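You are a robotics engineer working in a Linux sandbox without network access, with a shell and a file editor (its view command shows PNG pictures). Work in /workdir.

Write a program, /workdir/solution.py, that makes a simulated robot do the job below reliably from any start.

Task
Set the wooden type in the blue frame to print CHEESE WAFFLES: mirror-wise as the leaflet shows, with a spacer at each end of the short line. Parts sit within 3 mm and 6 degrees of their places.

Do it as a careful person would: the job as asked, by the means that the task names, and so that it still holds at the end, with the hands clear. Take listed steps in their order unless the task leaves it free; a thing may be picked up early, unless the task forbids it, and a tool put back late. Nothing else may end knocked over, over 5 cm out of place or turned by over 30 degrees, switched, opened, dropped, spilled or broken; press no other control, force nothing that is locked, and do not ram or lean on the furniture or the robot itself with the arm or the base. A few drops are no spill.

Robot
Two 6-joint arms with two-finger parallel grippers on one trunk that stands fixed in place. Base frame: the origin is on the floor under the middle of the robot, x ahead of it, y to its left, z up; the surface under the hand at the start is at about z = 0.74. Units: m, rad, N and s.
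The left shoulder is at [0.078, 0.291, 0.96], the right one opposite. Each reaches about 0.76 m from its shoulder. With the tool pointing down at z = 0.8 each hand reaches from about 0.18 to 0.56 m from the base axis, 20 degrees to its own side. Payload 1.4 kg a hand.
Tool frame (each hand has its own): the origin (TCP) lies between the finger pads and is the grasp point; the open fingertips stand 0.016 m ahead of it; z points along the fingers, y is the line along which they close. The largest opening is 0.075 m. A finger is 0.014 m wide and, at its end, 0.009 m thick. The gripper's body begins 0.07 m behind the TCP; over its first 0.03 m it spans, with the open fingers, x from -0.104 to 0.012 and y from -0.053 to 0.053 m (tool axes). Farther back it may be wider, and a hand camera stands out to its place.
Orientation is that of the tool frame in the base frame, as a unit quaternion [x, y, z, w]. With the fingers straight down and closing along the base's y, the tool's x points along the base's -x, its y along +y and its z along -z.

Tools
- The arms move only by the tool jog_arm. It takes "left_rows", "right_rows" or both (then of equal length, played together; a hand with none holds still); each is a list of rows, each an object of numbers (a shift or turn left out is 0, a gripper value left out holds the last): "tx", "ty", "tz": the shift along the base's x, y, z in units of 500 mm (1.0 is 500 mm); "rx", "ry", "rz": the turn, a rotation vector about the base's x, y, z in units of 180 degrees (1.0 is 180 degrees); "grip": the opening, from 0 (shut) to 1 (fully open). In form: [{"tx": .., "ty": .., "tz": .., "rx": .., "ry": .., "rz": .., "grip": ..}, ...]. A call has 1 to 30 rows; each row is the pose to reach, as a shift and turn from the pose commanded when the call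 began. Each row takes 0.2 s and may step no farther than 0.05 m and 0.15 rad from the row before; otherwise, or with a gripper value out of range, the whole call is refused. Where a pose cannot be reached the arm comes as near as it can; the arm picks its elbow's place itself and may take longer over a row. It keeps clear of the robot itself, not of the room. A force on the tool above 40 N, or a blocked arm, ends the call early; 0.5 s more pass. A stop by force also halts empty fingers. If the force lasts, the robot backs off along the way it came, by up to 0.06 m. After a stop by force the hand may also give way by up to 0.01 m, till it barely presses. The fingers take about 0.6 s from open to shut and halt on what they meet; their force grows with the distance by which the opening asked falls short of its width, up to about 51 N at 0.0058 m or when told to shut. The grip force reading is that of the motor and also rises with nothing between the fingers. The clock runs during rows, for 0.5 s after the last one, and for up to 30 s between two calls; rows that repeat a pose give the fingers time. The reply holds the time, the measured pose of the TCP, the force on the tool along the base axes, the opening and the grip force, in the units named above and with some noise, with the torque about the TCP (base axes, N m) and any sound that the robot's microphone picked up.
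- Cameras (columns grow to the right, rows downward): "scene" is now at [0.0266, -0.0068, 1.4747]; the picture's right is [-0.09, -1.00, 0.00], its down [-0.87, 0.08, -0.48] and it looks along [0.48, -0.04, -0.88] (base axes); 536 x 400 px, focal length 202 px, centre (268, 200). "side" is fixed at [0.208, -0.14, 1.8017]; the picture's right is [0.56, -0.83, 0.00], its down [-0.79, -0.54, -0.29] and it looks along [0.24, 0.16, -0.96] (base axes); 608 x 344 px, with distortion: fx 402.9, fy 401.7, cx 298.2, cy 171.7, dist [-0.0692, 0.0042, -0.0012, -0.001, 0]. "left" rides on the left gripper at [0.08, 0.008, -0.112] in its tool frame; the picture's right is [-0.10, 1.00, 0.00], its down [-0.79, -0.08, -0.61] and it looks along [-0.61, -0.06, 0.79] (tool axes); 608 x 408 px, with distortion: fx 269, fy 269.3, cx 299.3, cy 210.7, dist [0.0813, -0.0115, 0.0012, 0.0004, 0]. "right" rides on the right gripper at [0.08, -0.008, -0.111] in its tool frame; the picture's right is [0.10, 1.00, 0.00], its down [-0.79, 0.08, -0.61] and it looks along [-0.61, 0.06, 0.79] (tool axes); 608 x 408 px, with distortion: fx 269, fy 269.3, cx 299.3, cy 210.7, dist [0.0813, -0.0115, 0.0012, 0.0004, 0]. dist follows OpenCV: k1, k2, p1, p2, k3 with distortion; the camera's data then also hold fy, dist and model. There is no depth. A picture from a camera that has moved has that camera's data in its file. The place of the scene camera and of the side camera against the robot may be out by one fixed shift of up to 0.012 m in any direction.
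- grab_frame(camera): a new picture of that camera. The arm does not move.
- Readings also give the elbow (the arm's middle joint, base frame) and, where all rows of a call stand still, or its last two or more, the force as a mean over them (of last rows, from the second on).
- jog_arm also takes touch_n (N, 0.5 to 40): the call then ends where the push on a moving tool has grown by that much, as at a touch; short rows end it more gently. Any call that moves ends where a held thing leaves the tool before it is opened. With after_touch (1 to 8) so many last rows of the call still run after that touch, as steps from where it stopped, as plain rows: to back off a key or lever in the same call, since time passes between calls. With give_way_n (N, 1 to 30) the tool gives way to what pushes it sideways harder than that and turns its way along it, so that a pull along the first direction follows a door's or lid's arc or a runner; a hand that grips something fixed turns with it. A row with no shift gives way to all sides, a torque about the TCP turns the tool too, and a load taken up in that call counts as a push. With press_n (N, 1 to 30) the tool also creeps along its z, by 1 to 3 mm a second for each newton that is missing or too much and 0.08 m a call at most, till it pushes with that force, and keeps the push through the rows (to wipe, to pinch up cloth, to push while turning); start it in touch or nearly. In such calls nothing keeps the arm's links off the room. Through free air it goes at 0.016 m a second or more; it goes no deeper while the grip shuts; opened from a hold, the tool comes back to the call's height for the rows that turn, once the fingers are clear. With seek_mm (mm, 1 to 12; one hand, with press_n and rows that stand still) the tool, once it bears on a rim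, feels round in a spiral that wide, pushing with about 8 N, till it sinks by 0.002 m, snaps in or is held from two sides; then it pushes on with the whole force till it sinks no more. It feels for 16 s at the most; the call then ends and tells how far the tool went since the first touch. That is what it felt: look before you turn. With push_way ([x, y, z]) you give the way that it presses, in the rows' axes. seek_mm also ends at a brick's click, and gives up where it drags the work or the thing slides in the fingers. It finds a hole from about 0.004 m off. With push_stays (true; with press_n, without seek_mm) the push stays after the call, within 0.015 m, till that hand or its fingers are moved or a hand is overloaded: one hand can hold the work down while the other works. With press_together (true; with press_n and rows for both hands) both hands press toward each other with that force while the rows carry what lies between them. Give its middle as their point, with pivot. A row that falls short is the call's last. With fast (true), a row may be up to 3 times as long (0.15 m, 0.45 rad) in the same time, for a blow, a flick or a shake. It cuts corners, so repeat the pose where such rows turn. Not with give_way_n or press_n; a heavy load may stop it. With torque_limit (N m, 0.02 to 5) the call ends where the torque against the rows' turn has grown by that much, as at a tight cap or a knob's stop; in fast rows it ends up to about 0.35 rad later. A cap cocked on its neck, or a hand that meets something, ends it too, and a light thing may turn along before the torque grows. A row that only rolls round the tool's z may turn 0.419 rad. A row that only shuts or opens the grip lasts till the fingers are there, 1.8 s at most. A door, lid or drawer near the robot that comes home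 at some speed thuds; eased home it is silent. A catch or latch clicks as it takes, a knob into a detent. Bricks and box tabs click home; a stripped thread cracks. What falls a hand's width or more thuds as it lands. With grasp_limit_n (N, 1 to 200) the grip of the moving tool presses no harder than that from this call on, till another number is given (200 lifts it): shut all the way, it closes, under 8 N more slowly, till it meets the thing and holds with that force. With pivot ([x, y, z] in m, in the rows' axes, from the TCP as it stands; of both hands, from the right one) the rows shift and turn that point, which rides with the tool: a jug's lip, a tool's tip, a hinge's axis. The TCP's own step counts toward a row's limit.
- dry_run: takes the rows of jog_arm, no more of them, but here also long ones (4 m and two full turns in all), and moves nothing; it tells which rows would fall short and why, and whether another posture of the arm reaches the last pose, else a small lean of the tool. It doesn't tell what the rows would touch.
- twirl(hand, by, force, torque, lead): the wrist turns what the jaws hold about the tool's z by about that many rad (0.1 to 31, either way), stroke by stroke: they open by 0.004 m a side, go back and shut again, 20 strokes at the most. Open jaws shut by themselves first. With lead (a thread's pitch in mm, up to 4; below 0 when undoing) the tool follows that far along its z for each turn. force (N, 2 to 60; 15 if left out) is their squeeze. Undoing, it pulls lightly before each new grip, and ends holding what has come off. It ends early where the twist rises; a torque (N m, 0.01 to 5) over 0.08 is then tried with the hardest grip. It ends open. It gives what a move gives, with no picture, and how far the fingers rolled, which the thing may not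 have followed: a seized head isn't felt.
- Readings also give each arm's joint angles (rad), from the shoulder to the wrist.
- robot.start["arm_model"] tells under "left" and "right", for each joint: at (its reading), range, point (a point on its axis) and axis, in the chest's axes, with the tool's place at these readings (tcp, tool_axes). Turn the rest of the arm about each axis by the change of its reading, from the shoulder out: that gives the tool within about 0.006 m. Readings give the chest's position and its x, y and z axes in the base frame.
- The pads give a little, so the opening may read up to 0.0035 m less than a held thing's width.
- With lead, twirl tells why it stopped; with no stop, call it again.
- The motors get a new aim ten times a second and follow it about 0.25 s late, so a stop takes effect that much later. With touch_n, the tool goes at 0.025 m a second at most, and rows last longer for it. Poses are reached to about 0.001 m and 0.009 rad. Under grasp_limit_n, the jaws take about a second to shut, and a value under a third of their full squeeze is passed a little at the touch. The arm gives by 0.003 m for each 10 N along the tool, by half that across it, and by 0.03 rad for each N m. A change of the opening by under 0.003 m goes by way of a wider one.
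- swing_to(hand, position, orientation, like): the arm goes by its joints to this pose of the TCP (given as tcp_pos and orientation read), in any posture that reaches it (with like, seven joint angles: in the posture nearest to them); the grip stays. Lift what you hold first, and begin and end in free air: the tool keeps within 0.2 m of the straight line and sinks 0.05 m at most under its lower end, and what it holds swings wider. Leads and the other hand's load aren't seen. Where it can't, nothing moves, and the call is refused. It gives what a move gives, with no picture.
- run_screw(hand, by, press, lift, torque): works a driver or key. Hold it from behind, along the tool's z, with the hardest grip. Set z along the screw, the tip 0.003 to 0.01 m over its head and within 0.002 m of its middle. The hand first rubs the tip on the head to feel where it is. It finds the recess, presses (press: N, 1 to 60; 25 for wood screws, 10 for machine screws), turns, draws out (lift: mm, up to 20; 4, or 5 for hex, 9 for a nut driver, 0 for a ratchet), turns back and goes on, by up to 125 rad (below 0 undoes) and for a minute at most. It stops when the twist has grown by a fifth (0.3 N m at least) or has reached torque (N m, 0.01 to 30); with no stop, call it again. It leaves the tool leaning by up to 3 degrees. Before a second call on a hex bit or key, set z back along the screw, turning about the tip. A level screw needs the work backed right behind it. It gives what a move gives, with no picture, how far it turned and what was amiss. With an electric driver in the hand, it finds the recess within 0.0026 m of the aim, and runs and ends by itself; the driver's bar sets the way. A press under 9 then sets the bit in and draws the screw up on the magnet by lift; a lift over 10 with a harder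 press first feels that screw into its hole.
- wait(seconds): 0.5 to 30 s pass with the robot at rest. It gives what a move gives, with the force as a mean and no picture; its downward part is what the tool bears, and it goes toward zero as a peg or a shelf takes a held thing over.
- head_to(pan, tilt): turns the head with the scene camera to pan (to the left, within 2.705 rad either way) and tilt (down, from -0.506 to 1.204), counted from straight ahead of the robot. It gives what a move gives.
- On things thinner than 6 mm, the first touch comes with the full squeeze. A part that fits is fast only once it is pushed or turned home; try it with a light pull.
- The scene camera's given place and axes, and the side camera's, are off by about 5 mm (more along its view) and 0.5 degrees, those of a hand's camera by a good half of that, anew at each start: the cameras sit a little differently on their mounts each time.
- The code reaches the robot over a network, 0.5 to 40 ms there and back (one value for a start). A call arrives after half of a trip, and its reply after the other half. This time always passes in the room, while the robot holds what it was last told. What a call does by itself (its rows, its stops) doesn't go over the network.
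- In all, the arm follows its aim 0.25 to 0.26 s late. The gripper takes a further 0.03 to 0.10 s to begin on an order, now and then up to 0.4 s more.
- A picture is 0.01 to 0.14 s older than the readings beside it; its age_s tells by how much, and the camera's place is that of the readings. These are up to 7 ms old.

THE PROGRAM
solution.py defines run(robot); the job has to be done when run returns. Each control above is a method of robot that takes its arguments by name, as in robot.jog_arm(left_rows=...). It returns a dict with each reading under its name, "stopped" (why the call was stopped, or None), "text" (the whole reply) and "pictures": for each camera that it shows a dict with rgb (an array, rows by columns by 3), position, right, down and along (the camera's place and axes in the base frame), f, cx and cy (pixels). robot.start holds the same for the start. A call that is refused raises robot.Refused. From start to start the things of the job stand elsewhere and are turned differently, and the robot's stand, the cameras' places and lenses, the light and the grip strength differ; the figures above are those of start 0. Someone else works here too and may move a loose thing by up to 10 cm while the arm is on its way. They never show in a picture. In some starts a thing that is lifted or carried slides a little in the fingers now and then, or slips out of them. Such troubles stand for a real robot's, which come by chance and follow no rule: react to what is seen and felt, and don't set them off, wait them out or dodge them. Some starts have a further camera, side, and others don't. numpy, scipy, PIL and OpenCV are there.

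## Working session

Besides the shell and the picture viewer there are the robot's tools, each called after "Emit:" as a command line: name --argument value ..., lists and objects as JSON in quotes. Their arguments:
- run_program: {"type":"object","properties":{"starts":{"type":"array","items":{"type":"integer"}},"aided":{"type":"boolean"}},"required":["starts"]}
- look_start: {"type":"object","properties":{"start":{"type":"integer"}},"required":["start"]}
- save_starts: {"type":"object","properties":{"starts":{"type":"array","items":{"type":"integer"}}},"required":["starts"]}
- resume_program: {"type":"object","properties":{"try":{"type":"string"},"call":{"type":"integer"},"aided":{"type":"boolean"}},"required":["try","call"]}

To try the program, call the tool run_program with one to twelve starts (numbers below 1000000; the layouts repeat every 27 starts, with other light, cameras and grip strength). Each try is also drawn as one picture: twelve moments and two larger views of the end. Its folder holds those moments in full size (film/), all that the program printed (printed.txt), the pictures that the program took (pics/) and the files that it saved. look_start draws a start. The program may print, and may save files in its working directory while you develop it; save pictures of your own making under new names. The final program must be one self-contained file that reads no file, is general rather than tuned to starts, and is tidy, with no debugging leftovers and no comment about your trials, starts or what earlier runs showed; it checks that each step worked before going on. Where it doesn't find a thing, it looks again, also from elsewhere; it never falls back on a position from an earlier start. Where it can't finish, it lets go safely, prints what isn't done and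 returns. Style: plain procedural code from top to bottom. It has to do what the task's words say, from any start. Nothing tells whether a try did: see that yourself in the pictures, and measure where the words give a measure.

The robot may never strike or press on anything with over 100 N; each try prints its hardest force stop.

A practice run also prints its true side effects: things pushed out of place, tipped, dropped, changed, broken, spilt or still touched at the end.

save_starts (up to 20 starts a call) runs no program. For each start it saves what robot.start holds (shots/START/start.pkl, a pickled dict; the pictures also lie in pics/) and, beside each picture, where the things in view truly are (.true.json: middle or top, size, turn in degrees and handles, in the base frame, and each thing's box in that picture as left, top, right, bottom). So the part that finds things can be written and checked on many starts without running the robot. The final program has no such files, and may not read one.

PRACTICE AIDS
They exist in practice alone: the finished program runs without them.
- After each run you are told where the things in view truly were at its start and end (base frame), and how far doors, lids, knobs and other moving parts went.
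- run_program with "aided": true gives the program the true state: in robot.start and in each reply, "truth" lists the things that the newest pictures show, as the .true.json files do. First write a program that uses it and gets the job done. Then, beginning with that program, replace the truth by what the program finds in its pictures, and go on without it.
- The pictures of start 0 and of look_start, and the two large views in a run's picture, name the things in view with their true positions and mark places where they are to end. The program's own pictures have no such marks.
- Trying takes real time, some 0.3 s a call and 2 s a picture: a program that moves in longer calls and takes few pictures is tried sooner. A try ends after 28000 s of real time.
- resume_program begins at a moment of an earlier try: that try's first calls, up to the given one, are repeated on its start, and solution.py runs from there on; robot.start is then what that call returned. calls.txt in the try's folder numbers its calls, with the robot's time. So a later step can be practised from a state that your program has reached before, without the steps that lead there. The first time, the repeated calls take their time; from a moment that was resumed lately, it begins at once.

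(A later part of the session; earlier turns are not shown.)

View /workdir/view/a.png

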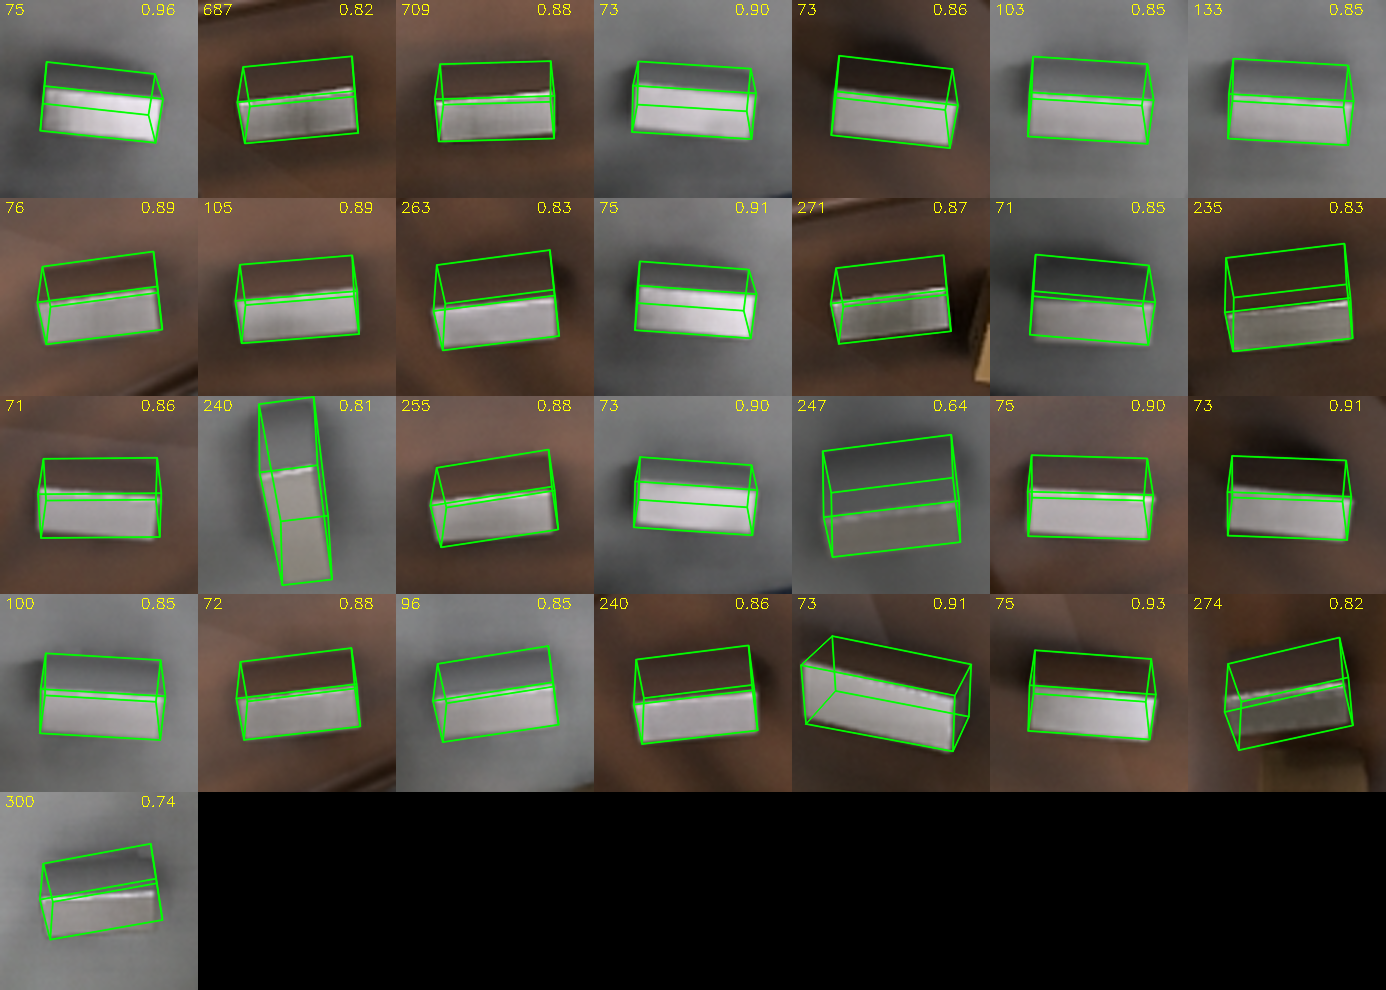

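```bash
cd /workdir; wc -l src/*.py; cat build.py; cat exp/devtail.py
```

```text
   97 src/10_head.py
  150 src/20_arm.py
   83 src/30_room.py
  124 src/40_pic.py
  188 src/50_frame.py
  286 src/60_parts.py
   66 src/70_survey.py
  152 src/75_plan.py
  275 src/80_handle.py
   21 src/90_run.py
 1442 total
import glob,sys,re
src=''.join(open(f).read() for f in sorted(glob.glob('/workdir/src/[0-9]*.py')))
if sys.argv[1]=='dev': src+=open('/workdir/exp/devtail.py').read()
else: src=''.join(l for l in src.splitlines(True) if not re.match(r'\s*(note|keep)\(',l) and not l.rstrip().endswith('# dev'))
src=re.sub(r'\n{4,}','\n\n\n',src)
open(sys.argv[2] if len(sys.argv)>2 else '/workdir/solution.py','w').write(src); compile(src,'s','exec'); print(src.count('\n'),'lines')


# ---- development harness
import copy as _copy, pickle as _pickle, time as _time, os as _os, traceback as _tb
np.set_printoptions(precision=4, suppress=True, linewidth=220, legacy='1.25')
_LOG, _KEPT, _CLOCK = [], [], [0, 0.0]
_NOTES = open('notes.txt', 'w')
def note(*a):
    print(f"[{_CLOCK[0]} {_CLOCK[1]:.0f}s]", *[round(float(x), 4) if isinstance(x, (float, np.floating)) else x for x in a], flush=True, file=_NOTES)
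def keep(tag, **k):
    if 'pic' in k: k['pic'] = {a: b for a, b in k['pic'].items() if a not in ('rgb', 'free')}
    if 'job' in k: k['job'] = {a: b for a, b in k['job'].items() if a not in ('ground', 'trays', 'arms', 'dice')}
    _KEPT.append(dict(_copy.deepcopy(k), tag=tag, call=_CLOCK[0]))
class _Rec:
    def __init__(s, r): s.r = r; s.start = r.start; s.Refused = r.Refused
    def __getattr__(s, n):
        def f(**k):
            _CLOCK[0] += 1
            try: out = getattr(s.r, n)(**k)
            except s.Refused as e:
                _LOG.append((n, k, str(e))); note('REFUSED', n, e); raise
            _CLOCK[1] = out.get('time_s', _CLOCK[1])
            _LOG.append((n, k, dict({a: b for a, b in out.items() if a != 'text'}, pictures={c: {a: b for a, b in p.items() if a != 'rgb'} for c, p in out.get('pictures', {}).items()})))
            if out.get('stopped'): note('STOPPED', n, out['stopped'])
            return out
        return f
_run = run
def run(robot):
    t = _time.process_time()
    try: _run(_Rec(robot))
    finally:
        note('cpu', _time.process_time() - t)
        if not _os.environ.get('REPLAY'): _pickle.dump(dict(start=robot.start, log=_LOG, kept=_KEPT), open('log.pkl', 'wb'))
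```

```bash
cd /workdir; cat src/10_head.py src/20_arm.py src/30_room.py src/40_pic.py
```

```text
"""Sets wooden type in the blue frame so that it prints CHEESE WAFFLES.

Poses are 4x4 matrices in the base frame. A part's axes: x across its width, y to
the head of its letter, z up, with the origin in the middle of its underside. The
frame's axes: x along the slots, y to the head of the page, origin on its top face.
"""
import itertools

import cv2
import numpy as np
from scipy.optimize import least_squares
from scipy.spatial.transform import Rotation

# The lines in the leaflet's order. Each is set from right to left; '_' is a spacer.
LINES = (("_CHEESE_", 0.027), ("WAFFLES", -0.027))

TABLE, TRAY, RIM = 0.740, 0.745, 0.762
FRAME_HALF, SLOT_HALF, SLOT_DEPTH = (0.0942, 0.058), (0.0783, 0.0145), 0.010
BLOCK, SPACER, RELIEF = (0.022, 0.028, 0.022), (0.011, 0.028, 0.020), 0.0014
LEAFLET_HALF = 0.21

UPPER, FORE, BEND, WRIST, HAND, OFFSET = 0.264, 0.252, 0.2415, 0.074, 0.166, 0.044
LOW = np.array([-2.5, -1.53, 0.45, -1.53, -1.53, -2.059])
HIGH = np.array([2.5, 2.05, 3.05, 1.53, 1.53, 2.059])
PARKED = np.array([0.0, -1.0, 2.0, 1.45, 0.0, 0.0])
BACKLASH = np.array([3.0, 1.5, 0.4, 1.2, 2.3, 1.3]) * 1e-3
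FRICTION = np.array([[-7, -28, -17, -15, -16, -16], [7, 25, 14, 10, 15, 16]]) * 1e-3
SAG = np.array([0, 8, -16, 28, 0, 0]) * 1e-3
FULL_GAP, TIP = 0.075, 0.016


# ---------------------------------------------------------------- geometry

def shift(x, y, z):
    pose = np.eye(4)
    pose[:3, 3] = x, y, z
    return pose


def turn(axis, angle):
    pose = np.eye(4)
    i, j = (axis + 1) % 3, (axis + 2) % 3
    pose[i, i] = pose[j, j] = np.cos(angle)
    pose[j, i], pose[i, j] = np.sin(angle), -np.sin(angle)
    return pose


def twist(six):
    pose = shift(*six[:3])
    pose[:3, :3] = cv2.Rodrigues(np.array(six[3:], float))[0]
    return pose


def untwist(pose):
    return np.r_[pose[:3, 3], Rotation.from_matrix(pose[:3, :3]).as_rotvec()]


def inv(pose):
    return np.linalg.inv(pose)


def apply(pose, points):
    return np.asarray(points, float) @ pose[:3, :3].T + pose[:3, 3]


def step(to, start):
    """Shift and rotation vector, in base axes, that lead from one pose to another."""
    spin = Rotation.from_matrix(to[:3, :3] @ start[:3, :3].T).as_rotvec()
    return np.r_[to[:3, 3] - start[:3, 3], spin]


def blend(start, to, share):
    change = step(to, start) * share
    pose = twist(np.r_[0, 0, 0, change[3:]]) @ start
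    pose[:3, 3] = start[:3, 3] + change[:3]
    return pose


def heading(pose):
    return np.arctan2(pose[1, 0], pose[0, 0])


def level(x, y, z, yaw):
    return shift(x, y, z) @ turn(2, yaw)


def apart(a, b):
    return np.linalg.norm(a[:2, 3] - b[:2, 3])


def within(pose, points, half):
    return (np.abs(apply(inv(pose), points)[..., :2]) < half).all(-1)


def pointing_down(yaw, pitch=0.0, roll=0.0):
    return turn(2, yaw) @ np.diag([-1.0, 1, -1, 1]) @ turn(1, pitch) @ turn(0, roll)


# ---------------------------------------------------------------- the arms

def forward(side, q):
    return (shift(0.06, 0.3 * side, 0.96) @ turn(2, q[0]) @ shift(0.02, 0, 0) @ turn(1, q[1])
            @ shift(0, 0, UPPER) @ turn(1, q[2] - BEND) @ shift(0, 0, FORE) @ turn(1, q[3] + BEND)
            @ shift(0, 0, WRIST) @ turn(0, q[4]) @ shift(0, 0, HAND) @ turn(2, q[5])
            @ shift(OFFSET, 0, 0))


def inverse(side, poses):
    x, z = poses[..., :3, 0], poses[..., :3, 2]
    wrist = poses[..., :3, 3] - OFFSET * x - HAND * z - (0.06, 0.3 * side, 0.96)
    swing = np.arctan2(wrist[..., 1], wrist[..., 0])
    c, s = np.cos(swing), np.sin(swing)
    lean = np.arcsin(np.clip(s * z[..., 0] - c * z[..., 1], -1, 1))
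    dip = np.arctan2(c * z[..., 0] + s * z[..., 1], z[..., 2]) % (2 * np.pi)
    out = np.hypot(wrist[..., 0], wrist[..., 1]) - 0.02 - WRIST * np.sin(dip)
    up = wrist[..., 2] - WRIST * np.cos(dip)
    elbow = np.arccos(np.clip((out**2 + up**2 - UPPER**2 - FORE**2) / (2 * UPPER * FORE), -1, 1))
    shoulder = np.arctan2(out, up) - np.arctan2(FORE * np.sin(elbow), UPPER + FORE * np.cos(elbow))
    along, across = c * x[..., 0] + s * x[..., 1], c * x[..., 1] - s * x[..., 0]
    roll = np.arctan2(
        np.sin(lean) * (along * np.sin(dip) + x[..., 2] * np.cos(dip)) + across * np.cos(lean),
        along * np.cos(dip) - x[..., 2] * np.sin(dip))
    return np.stack([swing, shoulder, elbow + BEND, dip - shoulder - elbow - BEND, lean, roll], -1)


def motor_angles(reply, name, side):
    a = reply[name + "_joint angles"]
    return np.array([-side * a[0], a[1], a[3], a[4], -side * (a[5] - np.pi / 2), -side * a[6]])


def make_arm(robot, name, side):
    mount = (shift(0.0801, 0.0079 * side, -0.1113) @ turn(1, -0.6565) @ turn(0, 0.06 * side)
             @ turn(2, np.pi / 2 + 0.082 * side))
    return dict(name=name, side=side, mount=mount, offset=np.zeros(6), sag=SAG.copy(),
                lead=FRICTION.copy(), play=np.zeros(6), command=None, gap=FULL_GAP,
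                motors=motor_angles(robot.start, name, side), parked=False)


def bias(arm, q):
    """How far the links stand from their motors' readings: fixed offsets, and sag under weight."""
    upper = q[..., 1]
    fore = upper + q[..., 2] - BEND
    dip = upper + q[..., 2] + q[..., 3]
    load = [0 * dip, np.sin(upper), np.sin(fore), np.sin(dip), np.sin(q[..., 4]) * np.cos(dip), 0 * dip]
    return arm["offset"] + arm["sag"] * np.stack(load, -1)


def links(arm):
    return arm["motors"] + arm["play"] + bias(arm, arm["motors"])


def tool_pose(arm):
    return forward(arm["side"], links(arm))


def joint_room(arm, q):
    motors = q - bias(arm, q)
    return np.minimum(np.minimum(motors - LOW, HIGH - motors).min(-1), q[..., 2] - LOW[2] + 0.05)


def take_readings(arm, reply):
    motors = motor_angles(reply, arm["name"], arm["side"])
    arm["play"] = np.clip(arm["play"] - (motors - arm["motors"]), -BACKLASH, BACKLASH)
    arm["motors"], arm["gap"] = motors, reply[arm["name"] + "_finger_gap"]


def jog(robot, arm, changes, gap=None, **options):
    """Plays rows, given as shifts and turns from the commanded pose; False if they were cut short."""
    scaled = np.array(changes) / (0.5, 0.5, 0.5, np.pi, np.pi, np.pi)
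    rows = [dict(zip(("tx", "ty", "tz", "rx", "ry", "rz"), row)) for row in scaled.tolist()]
    if gap is not None:
        rows = [dict(row, grip=min(1.0, gap / FULL_GAP)) for row in rows]
    reply = robot.jog_arm(**{arm["name"] + "_rows": rows}, **options)
    take_readings(arm, reply)
    return not reply["stopped"]


def swing(robot, arm, motors):
    """A move to an absolute pose, after which the commanded pose is known."""
    pose = forward(arm["side"], np.clip(motors, LOW + 0.02, HIGH - 0.02))
    quaternion = Rotation.from_matrix(pose[:3, :3]).as_quat()
    reply = robot.swing_to(hand=arm["name"], position=pose[:3, 3].tolist(), orientation=quaternion.tolist())
    take_readings(arm, reply)
    arm["command"] = pose


def regain(robot, arm):
    """After a move that was cut short: rise into free air and take the arm in hand again."""
    rise = np.clip(RIM + 0.075 - tool_pose(arm)[2, 3], 0, 0.07)
    jog(robot, arm, [(0, 0, rise * k / 4, 0, 0, 0) for k in (1, 2, 3, 4, 4)])
    swing(robot, arm, arm["motors"])
    jog(robot, arm, [np.zeros(6)])


def follow(robot, arm, path, gap=None, touching=False):
    """Runs through link angles, one set a row. Each motor is led ahead by its joint's friction
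    and backlash; the lead is learnt from where the free moves come to rest."""
    side, start = arm["side"], links(arm)
    path = np.array(path)
    still = np.abs(path - start).max(0) < 0.0012
    way, poses = np.sign(path[-1] - start), []
    for before, q in zip(np.r_[[start], path], path):
        way = np.where(np.abs(q - before) > 3e-4, np.sign(q - before), way)
        moving = q - bias(arm, q) + way * BACKLASH + np.where(way > 0, arm["lead"][1], arm["lead"][0])
        aim = np.clip(np.where(still, arm["motors"] + arm["lead"].mean(0), moving), LOW + 0.004, HIGH - 0.004)
        poses.append(forward(side, aim))
    poses.append(poses[-1])
    arm["parked"], done = False, True
    for first in range(0, len(poses), 30):
        batch = poses[first:first + 30]
        strides = np.array([step(b, a) for a, b in zip([arm["command"]] + batch, batch)])
        fast = (np.linalg.norm(strides.reshape(-1, 2, 3), axis=2) > (0.048, 0.145)).any()
        done = jog(robot, arm, [step(pose, arm["command"]) for pose in batch], gap, fast=bool(fast))
        arm["command"] = batch[-1]
        if not done:
            break
    if not done or (np.abs(step(forward(side, path[-1]), tool_pose(arm))) > (0.035,) * 3 + (0.15,) * 3).any():
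        regain(robot, arm)
        return False
    if not touching and path[-1, 1] > PARKED[1] + 0.3 and np.abs(aim - arm["motors"]).max() < 0.07:
        for j in np.flatnonzero((path[-1] - path[max(0, len(path) - 6)]) * way > 0.008):
            lead = arm["lead"][int(way[j] > 0)]
            lead[j] += 0.4 * np.clip(aim[j] - arm["motors"][j] - lead[j], -0.02, 0.02)
    return True


def eased(rows):
    return (1 - np.cos(np.pi * np.arange(1, rows + 1) / rows)) / 2


def straight(arm, start, to, pace=0.015):
    """Link angles along a straight line of the tool."""
    change = step(to, start)
    rows = int(max(np.linalg.norm(change[:3]) / pace, np.linalg.norm(change[3:]) / (4.5 * pace))) + 2
    return list(inverse(arm["side"], np.array([blend(start, to, share) for share in eased(rows)])))


def go_straight(robot, arm, to, gap=None, touching=False, pace=0.015):
    return follow(robot, arm, straight(arm, tool_pose(arm), to, pace), gap, touching)


def set_gap(robot, arm, gap, **options):
    if not jog(robot, arm, [np.zeros(6)], gap, **options):
        regain(robot, arm)
        return False
    return True


# ---------------------------------------------------------------- keeping clear

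# Balls (x, y, z, radius) in the tool frame that enclose the camera, the gripper's body and the wrist.
HAND_BALLS = np.array(
    [(0.085, y, -0.122, 0.028) for y in (-0.012, 0.012)] + [(0.04, 0, -0.13, 0.03)]
    + [(x, y, -0.087, 0.02) for x in (-0.087, -0.046, -0.005) for y in (-0.045, 0, 0.045)]
    + [(-0.044, 0, z, 0.042) for z in (-0.13, -0.18, -0.24)] + [(-0.03, 0, -0.045, 0.025)])


def clearance(job, arm, poses):
    """The least distance of the hand, at each of these poses, from what stands in the room."""
    at = HAND_BALLS[:, :3] @ np.swapaxes(poses[..., :3, :3], -1, -2) + poses[..., None, :3, 3]
    x, y, z = np.moveaxis(at, -1, 0)
    behind, along, _ = np.moveaxis(apply(inv(job["leaflet"]), at), -1, 0)
    leaflet = np.maximum.reduce([0.34 * (z - TABLE) - 0.94 * behind, np.abs(along) - LEAFLET_HALF - 0.02,
                                 z - TABLE - 0.32])
    plate = np.maximum.reduce([x - 0.165, np.abs(y) - 0.42, np.abs(z - 0.9) - 0.03])
    other_hand = np.maximum.reduce([x - 0.24, y * arm["side"] + 0.22, 1.03 - z])
    roller = np.maximum(job["left"] - y, z - TABLE - 0.08)
    gaps = [z - TRAY - 0.005, y - job["wall"], leaflet, plate, other_hand, roller, job["left"] + 0.14 - y]
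    low = z.min() < RIM + 0.06
    for pose, reach in standing(job) if low else ():
        gaps.append(np.maximum(np.hypot(x - pose[0, 3], y - pose[1, 3]) - reach, z - RIM - 0.013))
    return (np.minimum.reduce(gaps) - HAND_BALLS[:, 3]).min(-1)


def standing(job):
    """What stands on the table, as upright cylinders."""
    halves = [(job["frame"] @ shift(x, 0, 0), 0.075) for x in (-0.045, 0.045)]
    return halves + [(part["pose"], 0.02) for part in job["parts"]]


def allowed(job, arm, poses, margin=0.006, room=0.05):
    q = inverse(arm["side"], poses)
    return (joint_room(arm, q) > room) & (clearance(job, arm, poses) > margin)


def sweep(arm, start, to):
    """A joint-space path that is raised wherever the tool would dip under its two ends."""
    side = arm["side"]
    first, last = forward(side, start), forward(side, to)
    rows = int(max(np.linalg.norm(step(last, first)[:3]) / 0.04, np.abs(to - start).max() / 0.16)) + 3
    path = []
    for share in eased(rows):
        q = start + (to - start) * share
        dip = min(first[2, 3], last[2, 3]) - forward(side, q)[2, 3]
        raised = inverse(side, shift(0, 0, max(dip, 0)) @ forward(side, q))
        path.append(raised if joint_room(arm, raised) > 0.02 else q)
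    return path


def travel(robot, job, arm, to, gap=None):
    """Takes a hand through free air to these link angles; the other arm is parked first."""
    for other in job["arms"]:
        if other is not arm and not other["parked"]:
            park(robot, job, other)
    start, routes = links(arm), []
    middle = (start + to) / 2
    drawn_in = [np.r_[q[0], -0.05, 1.6, 1.35, 0, q[5]] for q in (start, middle, to)]
    for stops in ([], drawn_in[1:2], drawn_in[::2]):
        ends = [start] + stops + [to]
        path = [q for a, b in zip(ends, ends[1:]) for q in sweep(arm, a, b)]
        poses = np.array([forward(arm["side"], q) for q in [start] + path])
        gaps = clearance(job, arm, poses)
        worst = min(gaps.min() - min(gaps[0], gaps[-1], 0.015),
                    poses[:, 2, 3].min() - min(poses[0, 2, 3], poses[-1, 2, 3]))
        routes.append((min(worst + 0.005, 0), -len(routes), path))
    return follow(robot, arm, max(routes)[2], gap)


def go(robot, job, arm, pose, gap=None):
    return travel(robot, job, arm, inverse(arm["side"], pose), gap)


def park(robot, job, arm):
    arm["parked"] = True
    others = dict(job, arms=[arm])
    for _ in range(3):
        if travel(robot, others, arm, PARKED + bias(arm, PARKED)):
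            break
    arm["parked"] = True


# ---------------------------------------------------------------- pictures

# A finger's outline in the tool frame (mm), with y counted from its pad.
FINGER = np.array([(-70, 0, -70), (-29.3, 0, -15), (-6.5, 0, 16.2), (5.4, 0, 16.2), (5.4, 2.7, 16.2),
                   (7, 6.5, -12.9), (8, 12.5, -30), (10, 24, -56), (10, 24, -78), (10, 0, -78)]) * 1e-3


def blur(image, sigma):
    return cv2.GaussianBlur(image, (0, 0), sigma)


def sample(image, where, border=cv2.BORDER_CONSTANT):
    where = where.astype(np.float32)
    return cv2.remap(image, where[..., 0], where[..., 1], cv2.INTER_LINEAR, borderMode=border)


def pixels(pic, points):
    """Where points, given in the camera's axes, show in its picture."""
    depth = np.maximum(points[..., 2], 1e-3)
    x, y = np.clip(points[..., 0] / depth, -1.7, 1.7), np.clip(points[..., 1] / depth, -1.7, 1.7)
    k1, k2, p1, p2, k3 = pic["dist"]
    r = x * x + y * y
    bend = 1 + r * (k1 + r * (k2 + r * k3))
    flat = np.stack([x * bend + 2 * p1 * x * y + p2 * (r + 2 * x * x),
                     y * bend + p1 * (r + 2 * y * y) + 2 * p2 * x * y], -1)
    return flat * pic["focal"] + pic["centre"]


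def project(pic, points):
    return pixels(pic, apply(inv(pic["pose"]), points))


def plane(xs, ys, z):
    """A grid of points on a level plane: x grows with the columns, y with the rows."""
    x, y = np.meshgrid(xs, ys)
    return np.stack([x, y, np.full_like(x, z)], -1)


def make_picture(raw, pose):
    pic = dict(pose=pose, focal=(raw["f"], raw.get("fy", raw["f"])), centre=(raw["cx"], raw["cy"]),
               dist=raw.get("dist", (0, 0, 0, 0, 0)), rgb=np.asarray(raw["rgb"])[..., :3].astype(np.float32))
    pic["free"] = np.ones(pic["rgb"].shape[:2], np.float32)
    return pic


def balance(pic, xs, ys):
    """Scales the colours so that the table, seen at these places, is a middle grey."""
    where = project(pic, plane(xs, ys, TABLE))
    colours = sample(pic["rgb"], where)[sample(pic["free"], where) > 0.99]
    colours = colours[(colours.min(1) > 40) & (colours.max(1) < 245)]
    tint, grey, brightness = np.log(colours / colours[:, 1:2]), np.zeros(3), 128
    for spread in (0.25, 0.12, 0.06):
        near = np.abs(tint - grey).max(1, initial=0) < spread
        if near.sum() > 20:
            grey, brightness = np.median(tint[near], 0), np.median(colours[near, 1])
    pic["rgb"] = (pic["rgb"] / np.exp(grey) * 128 / brightness).astype(np.float32)


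def warmth(rgb):
    """Above zero for wood, near zero for grey, below zero for blue."""
    return (rgb[..., 0] - rgb[..., 2]) / (rgb[..., 0] + rgb[..., 2] + 20)


def hand_picture(arm, raw, gap):
    pic = make_picture(raw, tool_pose(arm) @ arm["mount"])
    for side in (-1, 1):
        finger = (FINGER + (0, gap / 2, 0)) * (1, side, 1)
        cv2.fillPoly(pic["free"], [pixels(pic, apply(inv(arm["mount"]), finger)).astype(np.int32)], 0)
    cv2.rectangle(pic["free"], (85, 296), (525, pic["free"].shape[0]), 0, -1)
    pic["free"] = cv2.erode(pic["free"], np.ones((7, 7), np.uint8))
    return pic


def look(robot, job, arm):
    pic = hand_picture(arm, robot.grab_frame(camera=arm["name"])["pictures"][arm["name"]], arm["gap"])
    x, y = job["frame"][:2, 3]
    balance(pic, x + np.arange(-0.12, 0.24, 0.005), y + np.arange(-0.48, 0.48, 0.005))
    keep("look", arm=arm, job=job, pic=pic)
    return pic


def edge_points(corners, spacing, trim):
    """Rows of (point, direction) along a chain of corners."""
    rows = []
    for a, b in zip(corners, corners[1:]):
        length = np.linalg.norm(b - a)
        count = int(np.clip(length / spacing, 3, 50))
        for s in np.linspace(min(trim, length / 4), length - min(trim, length / 4), count):
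            rows.append(np.r_[a + (b - a) * s / length, (b - a) / length])
    return np.array(rows)


def fit_edges(pic, field, pose, edges, spread, reaches):
    """Moves a body, posed in the camera's axes, till its edges lie where the field falls steeply."""
    x, spread = np.zeros(6), np.array(spread)
    for reach in reaches:
        points = apply(pose @ twist(x), edges[:, :3])
        at = pixels(pic, points)
        along = pixels(pic, apply(pose @ twist(x), edges[:, :3] + 1e-3 * edges[:, 3:])) - at
        along /= np.linalg.norm(along, axis=1, keepdims=True) + 1e-9
        out = along[:, ::-1] * (1, -1)
        span = np.arange(-reach - 2, reach + 2.01, 0.5)
        lines = at[:, None] + span[:, None] * out[:, None]
        profile = sum(sample(field, lines + k * along[:, None], cv2.BORDER_REPLICATE) for k in (-1, 0, 1)) / 3
        fall, span = profile[:, :-4] - profile[:, 4:], span[2:-2]
        peak = np.clip((fall * np.exp(-0.5 * (span / reach)**2)).argmax(1), 2, len(span) - 3)
        a, b, c = (fall[np.arange(len(peak)), peak + k] for k in (-2, 0, 2))
        offset = span[peak] + np.clip(0.5 * (a - c) / np.minimum(a - 2 * b + c, -1e-6), -1, 1)
        found = at + offset[:, None] * out
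        free = sample(pic["free"], np.stack([at + 3 * out, at - 3 * out, found], 1)).min(1)
        in_view = (points[:, 2] > 0.03) & (free > 0.99)
        use = in_view & (b > 6) & (b >= a) & (b >= c)
        if use.sum() < 30:
            return None
        for _ in range(4):
            misses = [((pixels(pic, apply(pose @ twist(x + nudge), edges[use, :3])) - found[use]) * out[use]).sum(1)
                      for nudge in np.eye(7, 6, -1) * 1e-5]
            miss, slopes = misses[0], (np.array(misses[1:]) - misses[0]) / 1e-5
            weighted = slopes / (1 + (6 * miss / reach)**2) / (reach / 3)**2
            information = weighted @ slopes.T + np.diag(spread**-2.0)
            x = x - np.linalg.solve(information, weighted @ miss + x / spread**2)
    return dict(pose=pose @ twist(x), share=(np.abs(miss) < 1).sum() / in_view.sum(), count=use.sum())
```

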